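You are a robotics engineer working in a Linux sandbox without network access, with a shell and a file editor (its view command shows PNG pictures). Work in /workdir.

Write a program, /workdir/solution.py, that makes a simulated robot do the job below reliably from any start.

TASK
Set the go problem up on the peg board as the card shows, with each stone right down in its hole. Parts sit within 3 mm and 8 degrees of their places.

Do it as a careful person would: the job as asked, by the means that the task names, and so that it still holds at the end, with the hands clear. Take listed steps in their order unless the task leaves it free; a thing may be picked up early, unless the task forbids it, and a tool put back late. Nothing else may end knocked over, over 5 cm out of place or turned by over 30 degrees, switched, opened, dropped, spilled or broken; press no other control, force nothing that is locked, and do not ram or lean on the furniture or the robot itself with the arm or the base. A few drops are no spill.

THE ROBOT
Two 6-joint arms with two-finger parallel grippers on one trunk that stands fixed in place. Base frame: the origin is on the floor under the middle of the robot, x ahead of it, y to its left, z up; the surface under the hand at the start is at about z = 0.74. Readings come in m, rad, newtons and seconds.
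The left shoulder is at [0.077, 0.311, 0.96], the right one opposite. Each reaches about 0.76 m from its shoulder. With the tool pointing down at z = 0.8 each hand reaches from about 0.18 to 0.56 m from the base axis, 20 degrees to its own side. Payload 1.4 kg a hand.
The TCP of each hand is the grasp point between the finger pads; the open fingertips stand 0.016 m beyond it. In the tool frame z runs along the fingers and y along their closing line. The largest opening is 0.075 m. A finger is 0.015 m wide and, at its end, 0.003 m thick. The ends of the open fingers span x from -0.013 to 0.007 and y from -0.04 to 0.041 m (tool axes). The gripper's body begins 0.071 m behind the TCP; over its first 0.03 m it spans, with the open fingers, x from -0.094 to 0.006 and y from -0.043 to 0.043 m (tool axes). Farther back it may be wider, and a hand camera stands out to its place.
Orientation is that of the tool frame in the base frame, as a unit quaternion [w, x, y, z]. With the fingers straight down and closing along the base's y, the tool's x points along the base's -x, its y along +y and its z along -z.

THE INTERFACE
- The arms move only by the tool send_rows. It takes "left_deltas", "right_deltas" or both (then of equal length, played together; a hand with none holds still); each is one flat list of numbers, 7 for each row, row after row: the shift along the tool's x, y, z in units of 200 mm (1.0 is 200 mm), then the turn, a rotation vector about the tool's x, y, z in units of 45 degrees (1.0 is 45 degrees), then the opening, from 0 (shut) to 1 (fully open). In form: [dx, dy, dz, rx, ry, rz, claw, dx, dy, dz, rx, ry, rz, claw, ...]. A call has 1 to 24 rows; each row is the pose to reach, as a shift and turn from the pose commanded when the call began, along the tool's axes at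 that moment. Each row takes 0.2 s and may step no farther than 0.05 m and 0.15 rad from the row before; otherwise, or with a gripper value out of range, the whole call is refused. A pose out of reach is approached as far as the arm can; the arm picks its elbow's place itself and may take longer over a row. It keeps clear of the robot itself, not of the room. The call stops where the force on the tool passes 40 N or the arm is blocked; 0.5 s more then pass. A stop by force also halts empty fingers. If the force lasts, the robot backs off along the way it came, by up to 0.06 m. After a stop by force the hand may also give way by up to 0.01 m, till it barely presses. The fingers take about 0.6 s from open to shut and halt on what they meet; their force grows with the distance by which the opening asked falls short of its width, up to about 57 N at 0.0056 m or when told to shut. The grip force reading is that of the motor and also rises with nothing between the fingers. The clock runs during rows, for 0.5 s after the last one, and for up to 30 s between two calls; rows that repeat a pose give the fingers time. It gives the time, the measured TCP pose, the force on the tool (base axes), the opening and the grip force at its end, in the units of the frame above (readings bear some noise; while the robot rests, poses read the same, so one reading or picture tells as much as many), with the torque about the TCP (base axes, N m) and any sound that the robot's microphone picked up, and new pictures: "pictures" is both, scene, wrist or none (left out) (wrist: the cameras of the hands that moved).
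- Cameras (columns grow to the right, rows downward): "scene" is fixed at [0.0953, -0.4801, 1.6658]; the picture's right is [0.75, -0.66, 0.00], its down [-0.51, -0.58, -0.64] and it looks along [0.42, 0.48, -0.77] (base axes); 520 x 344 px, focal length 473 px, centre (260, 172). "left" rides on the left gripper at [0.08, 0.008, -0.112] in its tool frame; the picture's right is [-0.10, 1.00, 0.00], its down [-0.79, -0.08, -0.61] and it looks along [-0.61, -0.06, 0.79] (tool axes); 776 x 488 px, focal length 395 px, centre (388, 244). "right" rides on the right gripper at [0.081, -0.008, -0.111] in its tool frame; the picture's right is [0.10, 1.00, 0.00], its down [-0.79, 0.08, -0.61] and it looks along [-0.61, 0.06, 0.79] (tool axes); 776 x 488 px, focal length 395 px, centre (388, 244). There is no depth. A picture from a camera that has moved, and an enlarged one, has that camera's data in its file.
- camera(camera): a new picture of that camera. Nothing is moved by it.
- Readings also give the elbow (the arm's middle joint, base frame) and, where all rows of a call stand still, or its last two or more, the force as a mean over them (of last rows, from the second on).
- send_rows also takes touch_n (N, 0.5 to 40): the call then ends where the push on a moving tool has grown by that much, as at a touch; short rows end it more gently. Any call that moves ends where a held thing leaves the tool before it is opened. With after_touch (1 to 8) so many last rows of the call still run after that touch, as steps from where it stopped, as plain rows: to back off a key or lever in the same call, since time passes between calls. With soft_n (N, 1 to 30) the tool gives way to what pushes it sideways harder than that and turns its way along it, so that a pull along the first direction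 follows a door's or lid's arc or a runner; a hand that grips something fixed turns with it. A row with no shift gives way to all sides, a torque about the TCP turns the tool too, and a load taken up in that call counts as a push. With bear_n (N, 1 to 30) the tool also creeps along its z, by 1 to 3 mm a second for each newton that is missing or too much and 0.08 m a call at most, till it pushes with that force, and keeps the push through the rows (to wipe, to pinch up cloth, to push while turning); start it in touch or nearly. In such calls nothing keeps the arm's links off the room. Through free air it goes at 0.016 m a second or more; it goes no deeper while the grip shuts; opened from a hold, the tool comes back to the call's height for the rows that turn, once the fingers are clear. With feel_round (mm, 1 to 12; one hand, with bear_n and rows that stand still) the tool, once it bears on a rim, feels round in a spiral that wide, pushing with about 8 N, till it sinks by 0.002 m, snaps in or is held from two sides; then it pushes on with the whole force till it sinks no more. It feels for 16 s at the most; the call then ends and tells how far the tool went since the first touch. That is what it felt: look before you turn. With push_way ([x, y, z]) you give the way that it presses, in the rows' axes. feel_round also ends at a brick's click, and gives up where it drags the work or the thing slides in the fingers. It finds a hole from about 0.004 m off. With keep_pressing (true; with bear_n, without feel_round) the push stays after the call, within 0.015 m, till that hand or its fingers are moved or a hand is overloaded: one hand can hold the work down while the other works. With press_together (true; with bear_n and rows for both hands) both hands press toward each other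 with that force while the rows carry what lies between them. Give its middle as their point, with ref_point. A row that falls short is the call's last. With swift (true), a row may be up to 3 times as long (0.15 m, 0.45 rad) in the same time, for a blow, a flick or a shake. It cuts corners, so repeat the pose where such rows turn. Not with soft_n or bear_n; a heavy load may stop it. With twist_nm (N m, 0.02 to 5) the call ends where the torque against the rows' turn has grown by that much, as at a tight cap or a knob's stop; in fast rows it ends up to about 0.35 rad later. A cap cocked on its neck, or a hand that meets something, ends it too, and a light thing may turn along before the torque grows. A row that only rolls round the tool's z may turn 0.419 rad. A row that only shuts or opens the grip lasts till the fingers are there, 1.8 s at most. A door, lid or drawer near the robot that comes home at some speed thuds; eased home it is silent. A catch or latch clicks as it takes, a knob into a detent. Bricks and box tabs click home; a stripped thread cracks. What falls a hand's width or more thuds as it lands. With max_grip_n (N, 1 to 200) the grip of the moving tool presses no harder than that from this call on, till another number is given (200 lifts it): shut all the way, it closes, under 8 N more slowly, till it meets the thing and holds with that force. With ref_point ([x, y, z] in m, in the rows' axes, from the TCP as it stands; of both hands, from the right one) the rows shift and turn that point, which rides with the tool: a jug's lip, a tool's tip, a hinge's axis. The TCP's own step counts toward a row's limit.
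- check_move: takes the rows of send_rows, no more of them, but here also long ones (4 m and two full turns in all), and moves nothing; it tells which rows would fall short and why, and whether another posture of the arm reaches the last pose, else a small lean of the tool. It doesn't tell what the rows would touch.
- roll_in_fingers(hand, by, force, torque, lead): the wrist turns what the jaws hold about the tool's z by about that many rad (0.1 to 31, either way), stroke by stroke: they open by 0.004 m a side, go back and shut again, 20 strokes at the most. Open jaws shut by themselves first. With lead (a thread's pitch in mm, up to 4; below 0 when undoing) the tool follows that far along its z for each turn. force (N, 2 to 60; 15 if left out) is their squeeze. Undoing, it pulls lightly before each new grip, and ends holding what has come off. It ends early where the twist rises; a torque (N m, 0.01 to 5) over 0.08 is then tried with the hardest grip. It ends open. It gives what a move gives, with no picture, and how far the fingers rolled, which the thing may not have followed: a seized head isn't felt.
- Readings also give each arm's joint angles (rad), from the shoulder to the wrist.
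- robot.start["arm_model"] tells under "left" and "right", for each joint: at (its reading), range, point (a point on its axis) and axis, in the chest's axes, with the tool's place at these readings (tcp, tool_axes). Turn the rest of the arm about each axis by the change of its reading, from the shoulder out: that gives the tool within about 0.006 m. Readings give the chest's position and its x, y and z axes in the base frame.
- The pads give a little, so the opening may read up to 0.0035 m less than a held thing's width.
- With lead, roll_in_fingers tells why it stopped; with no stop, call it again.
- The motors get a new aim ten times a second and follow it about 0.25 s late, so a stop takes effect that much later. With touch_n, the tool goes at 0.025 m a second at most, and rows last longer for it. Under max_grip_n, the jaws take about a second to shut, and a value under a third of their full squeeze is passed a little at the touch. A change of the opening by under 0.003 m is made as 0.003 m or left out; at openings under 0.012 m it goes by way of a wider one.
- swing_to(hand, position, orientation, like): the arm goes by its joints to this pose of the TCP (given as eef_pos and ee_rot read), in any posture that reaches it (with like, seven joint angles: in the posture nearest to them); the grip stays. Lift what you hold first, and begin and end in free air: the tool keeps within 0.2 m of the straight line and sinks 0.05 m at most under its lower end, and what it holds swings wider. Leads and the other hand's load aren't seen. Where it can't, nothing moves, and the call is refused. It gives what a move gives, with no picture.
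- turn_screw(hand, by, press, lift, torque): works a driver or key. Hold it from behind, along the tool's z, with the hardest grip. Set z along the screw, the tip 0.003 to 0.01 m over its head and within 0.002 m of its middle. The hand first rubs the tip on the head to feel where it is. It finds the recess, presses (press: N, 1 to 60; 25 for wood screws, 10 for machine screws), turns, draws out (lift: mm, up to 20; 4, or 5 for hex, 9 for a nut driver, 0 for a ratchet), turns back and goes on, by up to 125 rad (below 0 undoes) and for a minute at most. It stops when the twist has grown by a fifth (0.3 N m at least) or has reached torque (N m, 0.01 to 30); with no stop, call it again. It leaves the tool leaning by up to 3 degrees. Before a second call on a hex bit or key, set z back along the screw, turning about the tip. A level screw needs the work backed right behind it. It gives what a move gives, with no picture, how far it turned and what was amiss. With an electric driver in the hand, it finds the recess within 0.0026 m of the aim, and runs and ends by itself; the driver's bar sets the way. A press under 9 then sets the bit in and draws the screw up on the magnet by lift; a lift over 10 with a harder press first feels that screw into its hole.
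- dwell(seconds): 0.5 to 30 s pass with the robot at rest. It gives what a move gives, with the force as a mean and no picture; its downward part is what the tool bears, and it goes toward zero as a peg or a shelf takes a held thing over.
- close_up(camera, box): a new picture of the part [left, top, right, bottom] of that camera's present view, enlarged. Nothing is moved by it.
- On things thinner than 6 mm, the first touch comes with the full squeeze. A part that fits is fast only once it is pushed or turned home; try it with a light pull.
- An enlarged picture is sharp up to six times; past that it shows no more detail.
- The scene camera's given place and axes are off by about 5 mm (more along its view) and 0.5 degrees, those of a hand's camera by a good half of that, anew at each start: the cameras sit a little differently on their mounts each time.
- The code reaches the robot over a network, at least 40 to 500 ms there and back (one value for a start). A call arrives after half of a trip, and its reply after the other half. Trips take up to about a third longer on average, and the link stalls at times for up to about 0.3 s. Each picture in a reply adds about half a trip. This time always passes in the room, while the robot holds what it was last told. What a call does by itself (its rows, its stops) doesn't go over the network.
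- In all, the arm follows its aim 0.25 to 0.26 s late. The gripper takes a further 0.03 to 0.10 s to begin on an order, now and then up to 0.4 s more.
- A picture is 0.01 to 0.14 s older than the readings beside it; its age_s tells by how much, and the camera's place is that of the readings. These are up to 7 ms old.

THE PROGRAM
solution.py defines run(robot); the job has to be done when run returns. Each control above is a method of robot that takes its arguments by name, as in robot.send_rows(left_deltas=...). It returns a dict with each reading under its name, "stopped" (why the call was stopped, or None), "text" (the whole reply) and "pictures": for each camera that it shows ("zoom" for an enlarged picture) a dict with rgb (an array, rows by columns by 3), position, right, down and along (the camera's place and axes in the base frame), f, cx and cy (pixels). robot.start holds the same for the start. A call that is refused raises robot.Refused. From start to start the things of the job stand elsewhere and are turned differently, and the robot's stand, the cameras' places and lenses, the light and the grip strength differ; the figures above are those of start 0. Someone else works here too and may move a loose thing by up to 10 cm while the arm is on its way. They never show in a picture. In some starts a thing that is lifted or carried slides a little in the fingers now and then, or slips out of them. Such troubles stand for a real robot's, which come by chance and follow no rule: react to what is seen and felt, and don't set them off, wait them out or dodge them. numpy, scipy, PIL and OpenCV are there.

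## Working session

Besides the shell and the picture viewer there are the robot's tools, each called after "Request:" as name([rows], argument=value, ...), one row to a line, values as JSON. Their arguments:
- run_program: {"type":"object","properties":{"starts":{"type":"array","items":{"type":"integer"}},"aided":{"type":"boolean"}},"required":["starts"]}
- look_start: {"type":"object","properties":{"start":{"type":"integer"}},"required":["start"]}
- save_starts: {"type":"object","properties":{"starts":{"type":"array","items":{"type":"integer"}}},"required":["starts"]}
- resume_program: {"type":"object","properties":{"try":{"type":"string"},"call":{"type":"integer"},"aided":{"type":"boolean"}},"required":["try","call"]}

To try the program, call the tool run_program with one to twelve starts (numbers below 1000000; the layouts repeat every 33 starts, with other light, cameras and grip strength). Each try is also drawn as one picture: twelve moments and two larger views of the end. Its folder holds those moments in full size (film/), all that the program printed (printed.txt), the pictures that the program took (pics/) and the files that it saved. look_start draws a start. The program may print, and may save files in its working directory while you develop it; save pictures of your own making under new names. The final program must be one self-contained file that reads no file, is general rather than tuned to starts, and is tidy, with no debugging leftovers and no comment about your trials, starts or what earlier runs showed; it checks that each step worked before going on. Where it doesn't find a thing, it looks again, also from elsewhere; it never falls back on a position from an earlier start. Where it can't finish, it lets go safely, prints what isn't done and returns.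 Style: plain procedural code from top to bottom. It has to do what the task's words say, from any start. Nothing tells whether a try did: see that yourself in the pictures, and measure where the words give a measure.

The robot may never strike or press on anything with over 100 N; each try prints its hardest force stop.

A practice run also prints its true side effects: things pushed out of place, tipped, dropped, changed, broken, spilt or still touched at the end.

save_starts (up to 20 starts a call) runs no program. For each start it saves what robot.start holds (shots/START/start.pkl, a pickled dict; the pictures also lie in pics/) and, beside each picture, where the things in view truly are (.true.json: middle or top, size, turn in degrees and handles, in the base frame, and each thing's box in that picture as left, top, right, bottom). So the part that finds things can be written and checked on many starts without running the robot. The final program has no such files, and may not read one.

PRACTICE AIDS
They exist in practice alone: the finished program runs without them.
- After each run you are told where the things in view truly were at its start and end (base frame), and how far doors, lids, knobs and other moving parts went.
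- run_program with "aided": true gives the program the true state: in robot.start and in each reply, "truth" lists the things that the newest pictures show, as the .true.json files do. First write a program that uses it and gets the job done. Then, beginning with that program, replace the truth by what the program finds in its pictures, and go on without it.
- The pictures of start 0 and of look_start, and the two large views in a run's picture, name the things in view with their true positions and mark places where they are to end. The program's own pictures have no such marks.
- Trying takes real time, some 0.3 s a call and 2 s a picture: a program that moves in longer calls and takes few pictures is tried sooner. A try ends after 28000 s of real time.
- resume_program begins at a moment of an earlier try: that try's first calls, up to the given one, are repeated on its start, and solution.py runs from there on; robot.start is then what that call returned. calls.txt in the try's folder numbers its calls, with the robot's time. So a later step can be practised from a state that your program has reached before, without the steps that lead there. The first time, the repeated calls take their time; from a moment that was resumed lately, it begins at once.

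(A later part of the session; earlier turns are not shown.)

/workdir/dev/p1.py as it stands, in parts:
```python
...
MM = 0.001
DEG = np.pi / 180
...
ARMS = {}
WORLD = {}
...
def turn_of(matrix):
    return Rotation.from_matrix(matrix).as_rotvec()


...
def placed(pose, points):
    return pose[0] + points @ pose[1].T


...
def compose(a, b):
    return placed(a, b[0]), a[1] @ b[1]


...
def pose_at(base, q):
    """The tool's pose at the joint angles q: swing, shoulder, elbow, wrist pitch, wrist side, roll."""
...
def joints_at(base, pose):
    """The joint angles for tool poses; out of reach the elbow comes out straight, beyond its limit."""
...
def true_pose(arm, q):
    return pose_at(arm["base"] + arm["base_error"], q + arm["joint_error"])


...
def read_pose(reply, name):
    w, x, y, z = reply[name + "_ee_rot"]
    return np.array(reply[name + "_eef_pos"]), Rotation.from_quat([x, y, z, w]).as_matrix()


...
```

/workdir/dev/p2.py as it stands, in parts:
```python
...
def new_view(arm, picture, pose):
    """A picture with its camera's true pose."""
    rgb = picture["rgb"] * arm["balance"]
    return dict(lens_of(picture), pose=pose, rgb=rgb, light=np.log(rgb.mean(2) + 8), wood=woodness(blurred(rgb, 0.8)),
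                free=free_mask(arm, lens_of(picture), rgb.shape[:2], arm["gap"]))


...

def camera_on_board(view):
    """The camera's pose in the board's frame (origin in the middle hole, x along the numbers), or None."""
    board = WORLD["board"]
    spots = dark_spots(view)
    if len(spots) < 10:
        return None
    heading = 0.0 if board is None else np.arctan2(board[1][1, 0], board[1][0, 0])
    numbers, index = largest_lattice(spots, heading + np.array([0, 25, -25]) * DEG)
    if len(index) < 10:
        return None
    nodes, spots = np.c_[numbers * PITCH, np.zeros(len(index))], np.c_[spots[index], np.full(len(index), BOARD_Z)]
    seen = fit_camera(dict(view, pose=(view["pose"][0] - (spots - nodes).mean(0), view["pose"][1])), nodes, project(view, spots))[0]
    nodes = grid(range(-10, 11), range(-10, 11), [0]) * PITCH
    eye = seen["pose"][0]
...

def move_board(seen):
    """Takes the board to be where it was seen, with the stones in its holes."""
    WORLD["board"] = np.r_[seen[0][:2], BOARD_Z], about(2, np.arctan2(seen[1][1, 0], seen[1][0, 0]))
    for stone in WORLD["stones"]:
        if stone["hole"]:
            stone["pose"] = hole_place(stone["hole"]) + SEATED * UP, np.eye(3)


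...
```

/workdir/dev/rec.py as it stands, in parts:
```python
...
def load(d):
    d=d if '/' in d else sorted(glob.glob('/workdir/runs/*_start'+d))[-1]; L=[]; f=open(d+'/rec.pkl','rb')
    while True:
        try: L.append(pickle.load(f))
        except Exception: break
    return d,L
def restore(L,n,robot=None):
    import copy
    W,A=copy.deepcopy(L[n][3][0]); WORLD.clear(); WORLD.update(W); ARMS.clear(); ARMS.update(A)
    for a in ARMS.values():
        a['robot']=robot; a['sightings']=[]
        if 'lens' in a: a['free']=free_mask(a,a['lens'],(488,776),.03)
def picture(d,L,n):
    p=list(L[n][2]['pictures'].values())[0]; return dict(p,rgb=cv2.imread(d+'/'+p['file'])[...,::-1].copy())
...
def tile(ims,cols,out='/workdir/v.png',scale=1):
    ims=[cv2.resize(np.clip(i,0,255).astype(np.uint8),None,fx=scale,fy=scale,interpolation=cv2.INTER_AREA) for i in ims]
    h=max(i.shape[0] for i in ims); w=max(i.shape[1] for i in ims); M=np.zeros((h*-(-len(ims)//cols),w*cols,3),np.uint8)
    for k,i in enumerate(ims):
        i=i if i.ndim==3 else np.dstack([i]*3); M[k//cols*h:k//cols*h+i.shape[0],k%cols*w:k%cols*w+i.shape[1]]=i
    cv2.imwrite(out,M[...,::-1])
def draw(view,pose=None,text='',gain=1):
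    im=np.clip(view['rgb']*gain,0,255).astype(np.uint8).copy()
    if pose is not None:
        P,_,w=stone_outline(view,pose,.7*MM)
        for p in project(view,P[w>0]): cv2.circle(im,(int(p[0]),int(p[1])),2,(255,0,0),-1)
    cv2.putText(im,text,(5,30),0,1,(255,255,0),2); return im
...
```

```bash
cd /workdir; cat > dev/e_sight.py <<'EOF'
exec(open('/workdir/dev/rec.py').read())
def log(*a): pass
out={}
for s in sys.argv[1:]:
    d,L=load('/workdir/runs/013_start'+s); rows=[]
    for n in range(1,len(L)):
        if L[n][0]!='camera' or not L[n][3]: continue
        restore(L,n); arm=ARMS[L[n][1]['camera']]; p=picture(d,L,n)
        v=new_view(arm,p,compose(true_pose(arm,arm['aim']),arm['mount']))
        t=time.time(); ob=camera_on_board(v)
        rows.append(dict(n=n,name=arm['name'],aim=arm['aim'],read=joints_at(arm['base'],read_pose(L[n][2],arm['name'])) if arm['name']+'_eef_pos' in L[n][2] else arm['read'],ob=ob,stack=L[n][3][1],held=arm['held'] is not None,board=WORLD['board'],cal=WORLD['calibrated'],model=v['pose'],t=time.time()-t))
    pickle.dump(rows,open('/workdir/dev/sight_%s.pkl'%s,'wb')); print(s,len(rows),sum(r['ob'] is not None for r in rows),np.mean([r['t'] for r in rows]),flush=True)
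EOF
(OMP_NUM_THREADS=1 python3 dev/e_sight.py 71 73 86 &  OMP_NUM_THREADS=1 python3 dev/e_sight.py 77 84; wait)
```

```text
71 249 181 0.08318749967827854
73 564 301 0.07312402150309677
77 1015 576 0.07209447287573603
86 390 201 0.07554510189936711
84 451 270 0.07364103323604473
```

```bash
cd /workdir; cat > dev/e_kin.py <<'EOF'
exec(open('/workdir/dev/rec.py').read())
def log(*a): pass
from collections import Counter
for s in ('71','73','77','84','86'):
    d,L=load('/workdir/runs/013_start'+s); rows=pickle.load(open('/workdir/dev/sight_%s.pkl'%s,'rb'))
    rows=[r for r in rows if r['cal']]
    restore(L,rows[0]['n']); board=WORLD['board']
    print(s,'board',board[0], Counter((r['stack'][-3],r['ob'] is not None) for r in rows))
    for name,arm in ARMS.items():
        R=[r for r in rows if r['name']==name and r['ob'] is not None]
        for key in ('aim','read'):
            E=[]
            for r in R:
                model=compose(true_pose(arm,r[key]),arm['mount']); seen=compose(board,r['ob'])
                pt=np.array([0,0,.15])
                E.append(np.r_[(placed(model,pt)-placed(seen,pt))/MM,turn_of(model[1]@seen[1].T)/DEG])
            E=np.array(E); ok=np.linalg.norm(E[:,:3],axis=1)<25
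            print('  ',name,key,len(E),(~ok).sum(),'mean',E[ok].mean(0).round(1),'sd',E[ok].std(0).round(2),'max',np.abs(E[ok]).max(0).round(1))
EOF
python3 dev/e_kin.py
```

```text
71 board [ 0.511 -0.023  0.76 ] Counter({('hover_over', True): 87, ('pick', False): 38, ('set_in', True): 29, ('check_seat', True): 15, ('inspect', False): 14, ('survey', False): 12, ('survey', True): 12, ('pick', True): 11, ('inspect', True): 10, ('run', False): 2, ('set_in', False): 1, ('hover_over', False): 1})
   left aim 80 0 mean [ 0.5 -1.3 -0.6 -0.1 -0.1 -0.1] sd [0.86 1.23 1.13 0.31 0.17 0.23] max [2.8 4.2 2.9 0.8 0.5 0.6]
   left read 80 0 mean [-0.5 -1.5  1.  -0.2  0.1 -0.5] sd [0.55 1.13 0.8  0.34 0.23 0.14] max [2.  3.1 2.7 0.9 0.5 0.6]
   right aim 84 0 mean [ 0.3  1.1  0.4  0.3 -0.1 -0.1] sd [0.85 1.   1.66 0.31 0.23 0.17] max [2.2 3.5 4.7 0.9 0.6 0.6]
   right read 84 0 mean [ 0.6  0.2  2.1  0.  -0.3 -0.4] sd [0.63 0.8  1.15 0.33 0.17 0.12] max [2.  2.5 4.4 0.8 0.7 0.8]
73 board [ 0.486 -0.062  0.76 ] Counter({('inspect', False): 109, ('hover_over', True): 107, ('survey', False): 88, ('survey', True): 68, ('inspect', True): 59, ('pick', False): 40, ('set_in', True): 24, ('hover_over', False): 21, ('check_seat', True): 14, ('pick', True): 12, ('set_in', False): 2, ('check_seat', False): 2, ('run', False): 1})
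   left aim 113 0 mean [ 0.3 -0.6 -0.9  0.1  0.   0.1] sd [1.93 1.13 1.54 0.34 0.31 0.22] max [4.7 2.9 4.3 0.9 0.9 0.5]
   left read 113 0 mean [-0.5 -1.1  0.7 -0.   0.1 -0.4] sd [1.47 0.89 1.01 0.33 0.27 0.13] max [4.4 2.9 2.8 1.  1.1 0.8]
   right aim 171 9 mean [-0.2  1.   0.1  0.   0.1 -0.1] sd [1.65 1.71 2.01 0.47 0.33 0.27] max [6.4 4.3 6.5 1.7 1.5 0.8]
   right read 171 9 mean [-0.4  0.2  1.4 -0.2 -0.  -0.4] sd [1.19 1.32 1.65 0.49 0.31 0.27] max [4.6 4.2 5.7 1.7 1.2 1. ]
77 board [ 0.489 -0.017  0.76 ] Counter({('survey', False): 269, ('survey', True): 247, ('hover_over', True): 175, ('inspect', False): 104, ('inspect', True): 55, ('pick', False): 51, ('set_in', True): 41, ('pick', True): 24, ('check_seat', True): 17, ('hover_over', False): 7, ('lay_down', False): 3, ('set_in', False): 3, ('run', False): 2})
   left aim 245 0 mean [ 2.7  3.2 -0.5  0.3  0.2  0.5] sd [1.93 1.89 1.64 0.33 0.28 0.22] max [8.8 7.9 7.3 1.5 1.  1.1]
   left read 245 0 mean [-0.4 -0.9  1.4 -0.1  0.2 -0.4] sd [1.22 1.23 1.   0.3  0.22 0.11] max [3.7 5.  5.1 0.8 0.9 0.7]
   right aim 314 0 mean [ 0.2  0.3 -0.2 -0.1  0.  -0.1] sd [1.93 1.75 2.13 0.39 0.31 0.22] max [6.6 5.1 7.5 1.3 1.8 1. ]
   right read 314 0 mean [ 0.4 -0.7  1.3 -0.3 -0.1 -0.5] sd [1.77 1.54 1.57 0.37 0.29 0.19] max [5.9 5.6 7.8 1.6 1.4 0.9]
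84 board [ 0.507 -0.065  0.76 ] Counter({('hover_over', True): 118, ('inspect', False): 71, ('pick', False): 69, ('survey', True): 32, ('set_in', True): 31, ('pick', True): 24, ('inspect', True): 19, ('check_seat', True): 19, ('survey', False): 16, ('lay_down', False): 9, ('set_in', False): 7, ('hover_over', False): 6, ('run', False): 1, ('check_seat', False): 1})
   left aim 111 0 mean [ 1.1 -0.6 -0.9 -0.  -0.  -0. ] sd [0.97 1.01 1.39 0.24 0.24 0.2 ] max [3.7 3.2 4.4 0.6 0.9 0.7]
   left read 111 0 mean [-0.6 -1.1  0.3 -0.1  0.2 -0.3] sd [0.63 0.83 1.14 0.27 0.22 0.13] max [2.1 2.8 3.  0.8 1.1 0.6]
   right aim 132 0 mean [ 0.7  1.6  0.   0.2 -0.  -0. ] sd [0.96 1.18 1.54 0.35 0.24 0.22] max [4.2 4.  5.2 1.1 1.  0.6]
   right read 132 0 mean [ 0.7  0.1  1.8  0.  -0.2 -0.3] sd [0.75 1.06 1.26 0.32 0.22 0.17] max [4.1 3.3 6.2 1.  0.7 0.7]
86 board [ 0.477 -0.076  0.76 ] Counter({('inspect', False): 79, ('survey', False): 76, ('survey', True): 68, ('hover_over', True): 65, ('pick', False): 31, ('set_in', True): 23, ('check_seat', True): 12, ('inspect', True): 8, ('pick', True): 8, ('run', False): 2, ('set_in', False): 1})
   left aim 60 0 mean [ 0.  -0.6 -0.2  0.   0.   0. ] sd [1.17 1.09 1.42 0.26 0.24 0.18] max [2.8 3.6 3.7 0.7 0.7 0.4]
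   left read 60 0 mean [-1.3 -1.2  1.  -0.1  0.2 -0.4] sd [0.92 1.03 1.17 0.25 0.19 0.1 ] max [4.3 3.1 3.5 0.6 0.9 0.6]
   right aim 124 0 mean [ 0.5 -0.   0.4  0.1  0.  -0. ] sd [1.31 1.54 1.67 0.4  0.3  0.19] max [5.3 4.6 7.6 1.3 1.4 0.7]
   right read 124 0 mean [ 0.5 -1.4  1.5 -0.1 -0.1 -0.4] sd [1.   1.45 1.38 0.4  0.29 0.19] max [5.5 6.1 4.8 1.3 1.3 0.8]
```

```bash
cd /workdir; cat > dev/e_kin2.py <<'EOF'
exec(open('/workdir/dev/rec.py').read())
d,L=load('/workdir/runs/013_start77'); last=0
for n in range(1,len(L)-1):
    if L[n][0]=='send_rows' and 'left_deltas' in L[n][1] and L[n+1][3]:
        a=L[n+1][3][0][1]['left']; 
        pa=pose_at(a['base'],a['aim']); pr=pose_at(a['base'],a['read'])
        if n-last>25 or n<60: last=n; print(n,L[n][3][1][-5:-2],((pr[0]-pa[0])/MM).round(1),(turn_of(pr[1]@pa[1].T)/DEG).round(1),((a['read']-a['aim'])/DEG).round(1))
    elif L[n][0] not in('send_rows','camera','close_up'): print(n,L[n][0])
EOF
python3 dev/e_kin2.py | cut -c1-170 | head -70; grep -n -i 'short\|refus' runs/013_start77/out.txt | head
```

```text
2 ['run', 'calibrate', 'sight_board'] [-0.7  1.3  1.1] [-0.   0.2 -0.2] [ 0.1 -0.2  0.   0.3 -0.1 -0.3]
4 ['run', 'calibrate', 'sight_board'] [-1.7  1.4  2. ] [-0.3  0.3 -0.4] [ 0.2 -0.4  0.2  0.4 -0.5 -0.5]
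6 ['run', 'calibrate', 'sight_board'] [-1.   0.1  1.9] [-0.1  0.3 -0.5] [ 0.  -0.1 -0.3  0.6 -0.3 -0.4]
8 ['run', 'calibrate', 'sight_board'] [-2.  -1.4  0.8] [ 0.2  0.2 -0.3] [-0.3 -0.1 -0.2  0.5 -0.  -0. ]
11 ['run', 'calibrate', 'sight_board'] [-0.6 -0.9  1.5] [ 0.   0.2 -0.5] [-0.1  0.2 -0.7  0.6 -0.1 -0.4]
13 ['run', 'calibrate', 'sight_board'] [ 0.4 -1.3  1.4] [ 0.1  0.2 -0.4] [-0.1  0.6 -1.3  0.9 -0.1 -0.4]
15 ['run', 'calibrate', 'sight_board'] [-1.   0.2  2.6] [-0.2 -0.1 -0.4] [ 0.  -0.7  0.7 -0.3 -0.3 -0.3]
17 ['run', 'calibrate', 'sight_board'] [ 0.3 -0.8  1.9] [-0.2  0.1 -0.3] [-0.  -0.1 -0.4  0.5 -0.2 -0.3]
19 ['run', 'calibrate', 'sight_board'] [-1.  -1.8  2.4] [-0.2 -0.1 -0.7] [-0.2 -0.4  0.1  0.2 -0.3 -0.4]
21 ['sight_board', 'use', 'park'] [ 0.4  1.4 -1.9] [-0.3 -0.5 -0.4] [ 0.5 -0.   0.4 -0.6 -0.6 -0.8]
22 ['sight_board', 'use', 'park'] [ 0.4 -0.2 -0.9] [-0.3 -0.1 -0.3] [ 0.1  0.1  0.1 -0.1 -0.3 -0.3]
44 ['run', 'run', 'read_problem'] [-0.8  0.1 -1.6] [ 0.2  0.4 -0.5] [ 0.1 -0.1  0.3 -0.2 -0.6 -0.5]
47 ['view_of', 'use', 'park'] [-1.1 -2.  -0. ] [-0.5 -0.2 -0.2] [ 0.1 -0.4  0.4  0.  -0.5 -0.2]
74 ['view_of', 'use', 'park'] [ 0.9 -1.7  0. ] [-0.2 -0.2 -0.2] [-0.2 -0.1  0.1 -0.1 -0.3  0.1]
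119 swing_to
134 ['set_problem_up', 'survey', 'view_of'] [-3.  -3.1  1.8] [-0.7 -0.2  0. ] [-0.4 -0.8  0.6 -0.2 -0.5  0.4]
185 ['survey', 'inspect', 'view_of'] [-0.1 -4.4  1.5] [-0.5 -0.4 -0.8] [-0.5 -0.3  0.2 -0.1 -0.5 -0.4]
213 ['run', 'set_problem_up', 'pick'] [-0.2 -3.3 -0.7] [-0.4 -0.3 -0.5] [-0.4  0.   0.4 -0.8 -0.3  0. ]
239 ['run', 'set_problem_up', 'pick'] [ 0.5 -2.5 -0.9] [ 0.2 -0.6 -0.7] [-0.5 -0.   0.2 -0.7  0.1 -0.3]
267 ['set_in', 'hover_over', 'settle'] [-2.7 -4.3  2.7] [-0.7  0.1 -0.7] [-0.4 -0.4  0.1  0.2 -0.7 -0.2]
295 ['set_in', 'hover_over', 'settle'] [-4.1 -2.5  0.6] [-0.4  0.2 -0.6] [-0.4 -0.4  0.6 -0.2 -0.6  0.1]
321 ['set_in', 'hover_over', 'settle'] [-3.8 -1.3  2.2] [-0.   0.  -0.9] [-0.4 -0.7  0.4  0.3 -0.4 -0.4]
347 ['set_in', 'hover_over', 'settle'] [-4.3 -3.   1.6] [-0.1  0.2 -1. ] [-0.6 -0.5  0.3  0.2 -0.3 -0.3]
374 ['<genexpr>', 'set_in', 'sink'] [-2.3 -3.3  1.8] [-0.   0.2 -1. ] [-0.5 -0.2 -0.2  0.5 -0.3 -0.4]
400 ['put_away', 'lay_down', 'let_go'] [-1.  -3.  -1.8] [-0.2  0.2 -0.5] [-0.5  0.1  0.1 -0.3 -0.3 -0.1]
426 ['set_problem_up', 'put_away', 'lay_down'] [-1.8 -3.2  0.1] [-0.5  0.2 -0.8] [-0.3 -0.4  0.5 -0.4 -0.6 -0.6]
452 ['<genexpr>', 'set_in', 'hover_over'] [-1.8 -2.7  0.9] [-0.3  0.1 -0.6] [-0.2 -0.2  0.1 -0.1 -0.5 -0.1]
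504 ['set_problem_up', 'survey', 'view_of'] [-2.  -0.1  2.4] [-0.  -0.3 -0.2] [-0.2 -0.8  0.7 -0.2  0.1 -0.1]
546 ['survey', 'inspect', 'view_of'] [-1.3 -4.2 -0.7] [-0.4  0.1 -0.6] [-0.3  0.   0.3 -0.1 -0.4 -0.3]
615 ['set_problem_up', 'survey', 'view_of'] [-4.2 -1.   3.2] [-0.3 -0.  -0.8] [-0.3 -0.8  0.6  0.1 -0.3 -0.6]
694 ['survey', 'inspect', 'view_of'] [ 0.  -4.2  3.6] [-0.6 -0.2 -0.8] [-0.4 -0.1 -0.5  0.6 -0.5 -0.5]
828 ['run', 'set_problem_up', 'pick'] [-3.8 -4.4  3.2] [-0.4  0.3 -0.9] [-0.6 -0.5 -0.   0.3 -0.5 -0.3]
854 ['set_in', 'hover_over', 'settle'] [-2.6 -3.7  3. ] [-0.4  0.2 -0.7] [-0.4 -0.3 -0.2  0.5 -0.4 -0.3]
881 ['set_in', 'hover_over', 'settle'] [-2.2 -4.1  2.4] [-0.5 -0.1 -0.9] [-0.4 -0.3  0.1  0.1 -0.4 -0.5]
1160 ['run', 'set_problem_up', 'pick'] [-1.3 -1.5  1.9] [ 0.1 -0.2  0.1] [-0.3 -0.5  0.4 -0.1  0.3  0.3]
1186 ['<genexpr>', 'set_in', 'sink'] [-2.2 -3.4  2. ] [-0.3  0.3 -0.8] [-0.3 -0.1 -0.3  0.6 -0.5 -0.3]
1213 ['set_in', 'hover_over', 'settle'] [-2.  -3.3  2.1] [-0.4 -0.3 -0.9] [-0.3 -0.4  0.3 -0.2 -0.4 -0.5]
1239 ['set_problem_up', 'pick', 'settle'] [-1.2 -3.5  2.5] [-0.5  0.  -0.8] [-0.2 -0.3  0.   0.3 -0.7 -0.4]
1266 ['set_in', 'hover_over', 'settle'] [-3.9 -2.5  2. ] [-0.3  0.  -0.6] [-0.5 -0.5  0.5 -0.1 -0.3 -0.2]
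1292 ['<genexpr>', 'set_in', 'sink'] [-2.2 -1.8  2.5] [-0.1 -0.  -0.8] [-0.3 -0.5  0.3 -0.  -0.2 -0.5]
1469 ['run', 'set_problem_up', 'pick'] [-1.2 -5.1  1.7] [-0.3  0.  -0.8] [-0.5 -0.3  0.1  0.1 -0.4 -0.1]
1495 ['view_of', 'use', 'park'] [ 3.   1.5 -1.6] [ 0.2 -0.3 -0.4] [-0.1  0.3 -0.  -0.7 -0.  -0.3]
1522 ['set_problem_up', 'survey', 'view_of'] [-1.9 -3.   0.2] [-0.5  0.2 -1. ] [-0.2 -0.7  1.1 -0.6 -0.7 -0.7]
1549 ['survey', 'survey', 'view_of'] [-4.9 -2.3  2.7] [-0.2 -0.  -1. ] [-0.4 -1.   1.1 -0.2 -0.4 -0.5]
1575 ['survey', 'survey', 'view_of'] [-2.4 -1.3  0.1] [-0.2 -0.2 -0.6] [-0.  -0.5  0.7 -0.3 -0.3 -0.6]
1627 ['set_problem_up', 'survey', 'view_of'] [ 1.4 -2.3 -0.8] [-0.9 -0.4 -0.8] [-0.2 -0.2  0.2 -0.3 -0.8 -0.8]
1654 ['view_of', 'use', 'park'] [-0.6 -0.9  1.3] [-0.5 -0.  -0.9] [ 0.1  0.  -0.3  0.5 -0.5 -0.9]
1685 ['set_problem_up', 'survey', 'view_of'] [ 1.5 -1.   0.1] [-0.5 -0.4 -1. ] [-0.1  0.1 -0.2  0.1 -0.6 -0.9]
1712 ['view_of', 'use', 'park'] [-0.3 -2.4  0.5] [-0.5 -0.1 -1. ] [-0.2 -0.1  0.   0.3 -0.6 -0.8]
1745 ['survey', 'survey', 'view_of'] [ 1.7 -2.5  2.7] [-0.3 -0.7 -0.8] [-0.3 -0.2 -0.1  0.4 -0.7 -0.7]
1772 ['survey', 'survey', 'view_of'] [-0.3 -5.   2.1] [-0.3 -0.1 -1. ] [-0.4 -0.1 -0.2 -0.1 -0.5 -0.5]
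1795 swing_to
1826 ['set_problem_up', 'survey', 'view_of'] [-0.2 -5.1  0.6] [-0.7 -0.3 -1.2] [-0.6 -0.7  0.8 -0.1 -0.7 -0.7]
1852 ['view_of', 'use', 'park'] [-1.  -3.  -0.5] [-0.5 -0.2 -1.2] [-0.2 -0.5  0.6 -0.1 -0.7 -1. ]
1883 ['set_problem_up', 'survey', 'view_of'] [ 0.7 -4.4 -0.2] [-0.5  0.1 -1. ] [-0.7 -0.1  0.2  0.2 -0.3 -0.3]
1909 ['set_problem_up', 'survey', 'view_of'] [-0.8 -6.9  0.8] [-0.4  0.3 -1.4] [-0.5 -0.2  0.1  0.2 -0.7 -0.6]
1991 ['survey', 'inspect', 'view_of'] [-3.3 -6.3  3.7] [-0.3  0.1 -0.1] [-0.6 -0.4 -0.1  0.5  0.   0.6]
2019 ['survey', 'inspect', 'view_of'] [-3.5 -6.7  3.6] [-0.4  0.  -1.1] [-0.6 -0.6  0.4  0.2 -0.7 -0.2]
2045 ['survey', 'inspect', 'view_of'] [-3.3 -3.9  2.2] [-0.2  0.2 -1.2] [-0.5 -0.5  0.   0.8 -0.5 -0.4]
2102 ['set_problem_up', 'survey', 'view_of'] [ 2.2 -4.6  0.5] [-0.8 -0.1 -0.9] [-0.7 -0.1 -0.2  0.3 -0.7 -0.4]
2128 ['set_problem_up', 'survey', 'view_of'] [-0.9 -7.   2.3] [-0.5 -0.1 -1.1] [-0.5 -0.2 -0.   0.3 -0.6 -0.3]
2161 ['survey', 'survey', 'view_of'] [ 1.  -3.3 -0.4] [-0.4 -0.1 -1.2] [-0.6 -0.1  0.3 -0.1 -0.3 -0.7]
2188 ['view_of', 'use', 'park'] [ 0.4 -4.7  1.4] [-0.5  0.  -1. ] [-0.7 -0.2 -0.1  0.5 -0.4 -0.2]
2221 ['survey', 'survey', 'view_of'] [ 2.  -4.2 -0.5] [-0.3 -0.4 -1. ] [-0.7 -0.2  0.4 -0.3 -0.5 -0.3]
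2248 ['view_of', 'use', 'park'] [ 2.7 -4.  -0.5] [-0.4 -0.2 -1. ] [-0.8  0.1  0.1 -0.1 -0.5 -0.2]
2281 ['survey', 'survey', 'view_of'] [ 1.3 -5.2  0.7] [-0.8 -0.2 -0.9] [-0.7 -0.4  0.2  0.2 -0.8 -0.4]
2308 ['view_of', 'use', 'park'] [ 0.7 -5.3  1.3] [-0.5 -0.5 -1. ] [-0.7 -0.6  0.3  0.2 -0.7 -0.2]
2339 ['survey', 'survey', 'view_of'] [ 0.9 -2.7 -0.2] [-0.6 -0.  -0.9] [-0.4  0.1 -0.   0.2 -0.5 -0.5]
2366 ['view_of', 'use', 'park'] [ 1.  -3.1  2.5] [-0.4 -0.3 -0.9] [-0.4 -0.2 -0.4  0.5 -0.5 -0.4]
2399 ['survey', 'survey', 'view_of'] [ 1.2 -4.7  0.9] [-0.6 -0.1 -0.8] [-0.7 -0.3  0.   0.3 -0.6 -0.2]
9:[259 #118] SHORT stopped in row 3 (right hand): the force on the tool passed its limit at 40 N (the readings are from after the stop); the commanded pose is now the measured one [] [-1.073 -0.791  3.051  1.328 -1.822 -1.411]
662:[3139 #1794] SHORT stopped in row 10 (right hand): the force on the tool passed its limit at 40 N (the readings are from after the stop); the commanded pose is now the measured one [] [-0.018  0.053  2.863  0.716 -0.413 -0.455]
```

```bash
cd /workdir; cat > dev/e_pnp2.py <<'EOF'
exec(open('/workdir/dev/rec.py').read())
def log(*a): pass
src=open('/workdir/dev/p2.py').read(); a=src.index('def camera_on_board'); b=src.index('def move_board')
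code=src[a:b]; parts=code.split('return None')
why=['"spots",len(spots)','"lattice",len(spots),len(index)','"rings",len(index),whole.sum(),visible.sum()','"miss",np.median(misses)','"score",score[first],score[second],whole.sum()']
code=''.join(p+'return print(%s,end=" ")'%w for p,w in zip(parts,why))+parts[-1]; exec(code)
ims=[]
for s in ('71','73','77','84','86'):
    d,L=load('/workdir/runs/013_start'+s); rows=pickle.load(open('/workdir/dev/sight_%s.pkl'%s,'rb'))
    for r in rows:
        if r['cal'] and r['ob'] is None and r['stack'][-3] in('hover_over','set_in','check_seat'):
            n=r['n']; restore(L,n); arm=ARMS[r['name']]; v=new_view(arm,picture(d,L,n),r['model'])
            print(s,n,r['stack'][-3],len([x for x in WORLD['stones'] if x['hole']]),end=' '); camera_on_board(v); print()
            ims.append(draw(v,None,f'{s} {n}'))
tile(ims[::len(ims)//12+1],4,scale=.45)
EOF
python3 dev/e_pnp2.py; grep -c MISSED runs/013_*/out.txt; grep -c 'seat off' runs/013_*/out.txt
```

```text
71 164 set_in 0 rings 52 9 33 
71 656 hover_over 10 score 70.49999999999999 68.5 31 
73 434 hover_over 4 score 82.49999999999997 81.99999999999999 32 
73 486 set_in 5 score 61.499999999999986 59.499999999999986 21 
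73 488 set_in 5 score 56.499999999999986 54.49999999999999 20 
73 614 check_seat 9 score 75.5 73.99999999999999 30 
73 677 hover_over 9 score 35.49999999999999 32.999999999999986 14 
73 688 hover_over 9 score 66.5 63.999999999999986 25 
73 692 hover_over 9 score 76.99999999999999 74.49999999999999 29 
73 705 hover_over 9 score 58.49999999999999 56.999999999999986 22 
73 724 check_seat 10 score 57.999999999999986 56.49999999999998 25 
73 816 hover_over 9 score 69.0 67.0 28 
73 860 hover_over 10 score 37.499999999999986 36.999999999999986 21 
73 961 hover_over 11 score 38.5 35.99999999999999 16 
73 965 hover_over 11 score 41.49999999999999 38.999999999999986 17 
73 969 hover_over 11 score 38.5 37.499999999999986 16 
73 973 hover_over 11 score 41.49999999999999 38.999999999999986 17 
73 980 hover_over 11 score 24.999999999999993 24.999999999999986 13 
73 987 hover_over 11 score 41.499999999999986 38.99999999999999 15 
73 991 hover_over 11 score 41.49999999999999 40.49999999999999 17 
73 1003 hover_over 11 rings 29 7 57 
73 1010 hover_over 11 rings 28 6 59 
73 1017 hover_over 11 rings 35 7 59 
73 1024 hover_over 11 rings 39 9 58 
73 1031 hover_over 11 rings 34 6 59 
73 1044 hover_over 11 score 35.99999999999999 33.5 17 
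73 1051 hover_over 11 score 17.0 14.49999999999999 12 
77 325 set_in 0 rings 46 9 37 
77 327 set_in 0 rings 42 9 35 
77 758 hover_over 3 score 43.99999999999999 41.49999999999999 17 
77 765 hover_over 3 score 41.5 40.49999999999999 17 
77 772 hover_over 3 score 29.999999999999996 29.999999999999993 13 
77 779 hover_over 3 score 51.999999999999986 51.499999999999986 20 
77 798 hover_over 3 score 38.99999999999999 37.499999999999986 17 
77 805 hover_over 3 score 40.99999999999999 40.499999999999986 18 
77 818 set_in 3 score 43.499999999999986 40.5 17 
77 1396 hover_over 9 score 84.0 82.5 33 
84 378 set_in 0 rings 56 9 35 
84 380 set_in 0 rings 55 7 33 
84 923 hover_over 4 score 47.999999999999986 47.99999999999998 19 
84 958 hover_over 4 score 52.999999999999986 51.999999999999986 19 
84 977 set_in 4 score 42.999999999999986 40.49999999999999 17 
84 979 set_in 4 score 34.99999999999998 33.49999999999999 13 
84 983 check_seat 5 score 60.99999999999999 59.499999999999986 23 
84 1007 hover_over 4 score 58.499999999999986 56.99999999999998 20 
84 1047 hover_over 4 score 36.999999999999986 35.999999999999986 15 
84 1054 hover_over 4 rings 24 9 57 
84 1399 set_in 9 score 43.99999999999999 43.5 23 
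84 1428 set_in 10 score 49.99999999999998 48.499999999999986 19 
84 1495 hover_over 12 rings 48 8 38 
84 1516 set_in 12 rings 41 8 30 
86 528 set_in 10 score 40.999999999999986 40.499999999999986 17 
runs/013_start66/out.txt:0
runs/013_start71/out.txt:0
runs/013_start73/out.txt:1
runs/013_start77/out.txt:5
runs/013_start84/out.txt:1
runs/013_start86/out.txt:0
runs/013_start66/out.txt:0
runs/013_start71/out.txt:15
runs/013_start73/out.txt:11
runs/013_start77/out.txt:17
runs/013_start84/out.txt:18
runs/013_start86/out.txt:12
```

View /workdir/v.png

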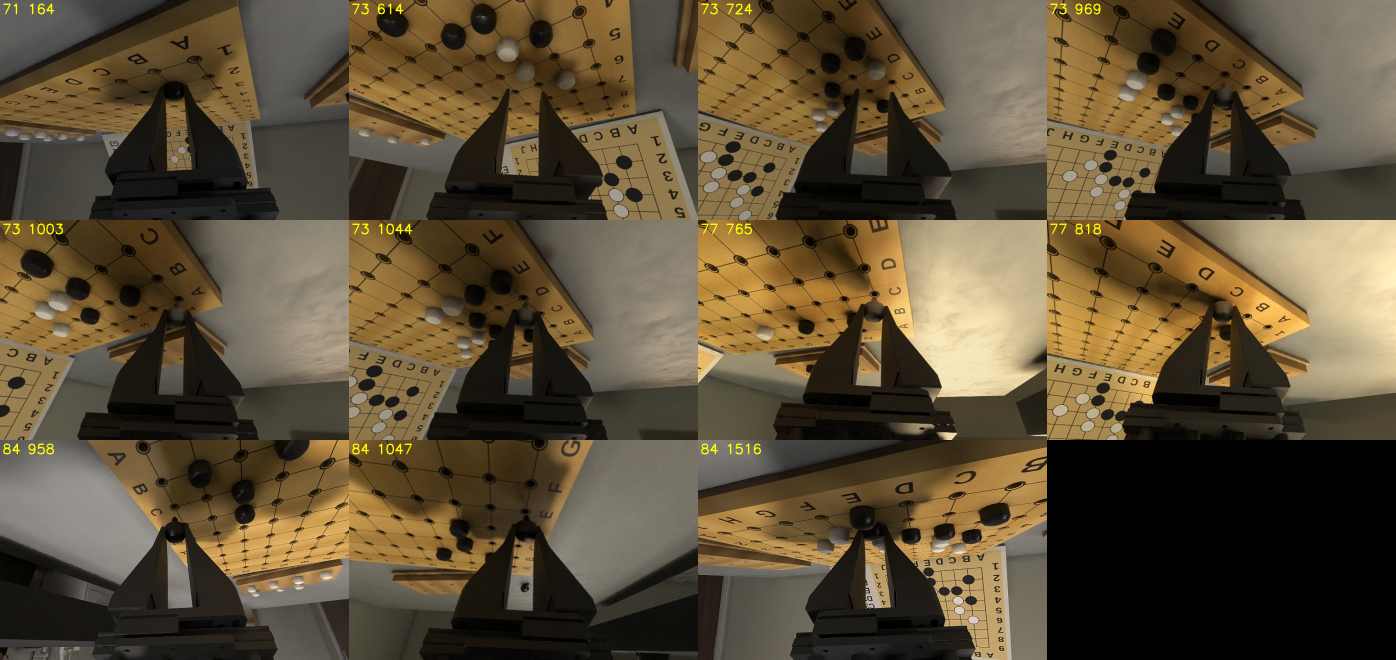

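```bash
cd /workdir; grep -h -B4 MISSED runs/013_*/out.txt | grep -v held | cut -c1-140; grep -h -A3 'lay at' runs/013_start{77,84}/out.txt | grep -v stones| cut -c1-150; grep -h TROUBLE runs/013_*/out.txt | cut -c1-120
```

```text
[1390 #922] hover miss [-0.49  -0.111  4.65 ] tilt 1.3 trim [-0.06   0.398 -0.58   0.618  0.086  0.239]
[1393 #924] sink 10.7 seen [-0.706  1.11  -5.611] read -7.0 B F [-2.9, -2.1, 10.2]
[1393 #926] MISSED hole, depth -0.5
--
[572 #278] hover miss [ 0.494 -0.163  4.297] tilt 2.0 trim [ 0.703  0.439 -0.113  0.425 -0.38  -0.335]
[575 #280] sink 10.3 seen [ 0.062  1.615 -5.344] read -6.4 B F [-2.0, 2.2, 10.7]
[575 #282] MISSED hole, depth -2.4
--
[1458 #787] hover miss [-0.372  0.411  5.823] tilt 0.1 trim [ 0.262 -1.634  2.879 -1.746  0.207  0.616]
[1461 #789] sink 11.8 seen [-1.606  0.415 -6.744] read -8.0 B F [-0.2, 1.3, 8.2]
[1461 #791] MISSED hole, depth -0.7
--
[1855 #1055] hover miss [ 0.286 -0.488  3.846] tilt 0.6 trim [ 0.225 -2.225  3.937 -1.956  0.185  0.229]
[1859 #1057] sink 9.8 seen [-2.108 -0.28  -4.137] read -6.4 B F [-3.6, -2.5, 6.7]
[1859 #1059] MISSED hole, depth -0.3
--
[1947 #1122] hover miss [-0.534  0.043  3.696] tilt 0.4 trim [ 0.078 -1.386  2.491 -1.192  0.159  0.462]
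[1950 #1124] sink 9.7 seen [-0.79   0.285 -4.334] read -5.4 B F [2.3, 3.3, 8.8]
[1950 #1126] MISSED hole, depth -0.8
--
[2270 #1339] hover miss [0.435 0.147 5.232] tilt 0.7 trim [ 0.177 -0.715  1.293 -0.561  0.092  0.386]
[2274 #1341] sink 11.2 seen [-1.408  0.527 -6.055] read -7.2 B F [-1.6, -2.1, 11.2]
[2274 #1343] MISSED hole, depth -1.1
--
[1771 #1016] hover miss [-0.337  0.257  2.711] tilt 0.5 trim [ 0.095  0.38  -0.798  0.773 -0.016  0.161]
[1774 #1018] sink 8.7 seen [-1.185  0.083 -3.54 ] read -4.6 B F [-0.7, -0.5, 10.4]
[1774 #1020] MISSED hole, depth 0.4
[478 #221] lay at [0.375 0.26  0.75 ] tilt 58
[486 #225] held black match 0.56 size 77 at [-1.546 -0.055 13.103] lean [-92.153   0.281] gap 16.3  pics/265_zoom.png
[509 #238] inspect [0.375 0.26  0.75 ] -> black [0.376 0.259 0.747] tilt 56 match 0.51 pics/279_zoom.png
--
[727 #393] lay at [0.375 0.26  0.75 ] tilt 123
[734 #397] held black match 0.57 size 91 at [-1.188 -0.054 12.269] lean [-157.58    0.17] gap 16.6  pics/445_zoom.png
[758 #410] inspect [0.375 0.26  0.75 ] -> black [0.373 0.261 0.747] tilt 121 match 0.49 pics/458_zoom.png
--
[783 #422] lay at [0.375 0.26  0.75 ] tilt 58
[789 #425] held black match 0.61 size 87 at [ 0.747 -0.061 12.268] lean [92.439  0.163] gap 16.2  pics/474_zoom.png
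[815 #439] inspect [0.375 0.26  0.75 ] -> black [0.373 0.26  0.747] tilt 57 match 0.55 pics/489_zoom.png
--
[417 #212] lay at [0.375 0.2   0.749] tilt 90
[422 #216] held black match 0.57 size 91 at [-1.423 -0.04  12.138] lean [120.953   0.057] gap 16.6  pics/253_zoom.png
[447 #231] inspect [0.375 0.199 0.749] -> black [0.376 0.197 0.746] tilt 90 match 0.50 pics/269_zoom.png
--
[472 #244] lay at [0.375 0.2   0.75 ] tilt 58
[476 #247] held black match 0.58 size 86 at [ 0.77  -0.058 12.345] lean [92.808  0.069] gap 16.3  pics/286_zoom.png
[502 #262] inspect [0.375 0.2   0.75 ] -> black [0.373 0.202 0.747] tilt 90 match 0.52 pics/302_zoom.png
--
[526 #275] lay at [0.375 0.2   0.75 ] tilt 58
[531 #278] held black match 0.59 size 87 at [ 0.07  -0.047 12.959] lean [93.154  0.003] gap 16.3  pics/319_zoom.png
[556 #293] inspect [0.375 0.2   0.75 ] -> black [0.377 0.2   0.746] tilt 90 match 0.50 pics/335_zoom.png
--
[581 #306] lay at [0.375 0.2   0.75 ] tilt 58
[586 #310] held black match 0.58 size 92 at [-1.158 -0.054 12.899] lean [83.102  0.152] gap 16.3  pics/353_zoom.png
[612 #325] inspect [0.375 0.2   0.75 ] -> black [0.377 0.2   0.745] tilt 91 match 0.50 pics/369_zoom.png
--
[636 #338] lay at [0.375 0.2   0.75 ] tilt 58
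[640 #341] held black match 0.58 size 86 at [-0.381 -0.04  11.398] lean [92.396  0.451] gap 16.3  pics/386_zoom.png
[665 #356] inspect [0.375 0.2   0.75 ] -> black [0.376 0.196 0.747] tilt 59 match 0.51 pics/401_zoom.png
--
[728 #396] lay at [0.375 0.2   0.75 ] tilt 58
[735 #400] held black match 0.61 size 49 at [-3.18  -0.052 14.887] lean [-37.703   0.217] gap 16.6  pics/447_zoom.png
[762 #416] inspect [0.375 0.2   0.75 ] -> black [0.378 0.206 0.747] tilt 90 match 0.51 pics/464_zoom.png
--
[781 #427] lay at [0.375 0.26  0.75 ] tilt 58
[794 #432] held black match 0.59 size 77 at [-2.487 -0.061 11.592] lean [-92.476   0.018] gap 16.3  pics/481_zoom.png
[818 #446] inspect [0.375 0.26  0.75 ] -> black [0.376 0.251 0.748] tilt 173 match 0.14 pics/495_zoom.png
[818 #446] TROUBLE a stone that was laid down is not there
--
[1070 #570] lay at [0.375 0.26  0.75 ] tilt 123
[1080 #574] held black match 0.58 size 87 at [-0.962 -0.045 12.611] lean [-157.36     0.252] gap 16.6  pics/628_zoom.png
[1102 #588] inspect [0.375 0.26  0.75 ] -> black [0.376 0.267 0.746] tilt 90 match 0.50 pics/643_zoom.png
--
[1122 #599] lay at [0.375 0.2   0.75 ] tilt 58
[1134 #604] held black match 0.58 size 91 at [-2.941 -0.106 12.8  ] lean [92.581  0.146] gap 16.6  pics/659_zoom.png
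[1158 #619] inspect [0.375 0.2   0.75 ] -> black [0.373 0.198 0.747] tilt 57 match 0.53 pics/675_zoom.png
[380 #211] TROUBLE no free place to lay a stone down
[1084 #729] TROUBLE a white stone is not where it was
[1541 #1066] TROUBLE no free place to lay a stone down
[260 #119] TROUBLE the right arm stopped: stopped in row 3 (right hand): the force on the tool passed its limit at 40 N 
[900 #489] TROUBLE no free place to lay a stone down
[1110 #599] TROUBLE the stone at B6 is not right down
[3140 #1795] TROUBLE the right arm stopped: stopped in row 10 (right hand): the force on the tool passed its limit at 40
[818 #446] TROUBLE a stone that was laid down is not there
[1196 #639] TROUBLE a white stone is not where it was
[197 #98] TROUBLE no free place to lay a stone down
```

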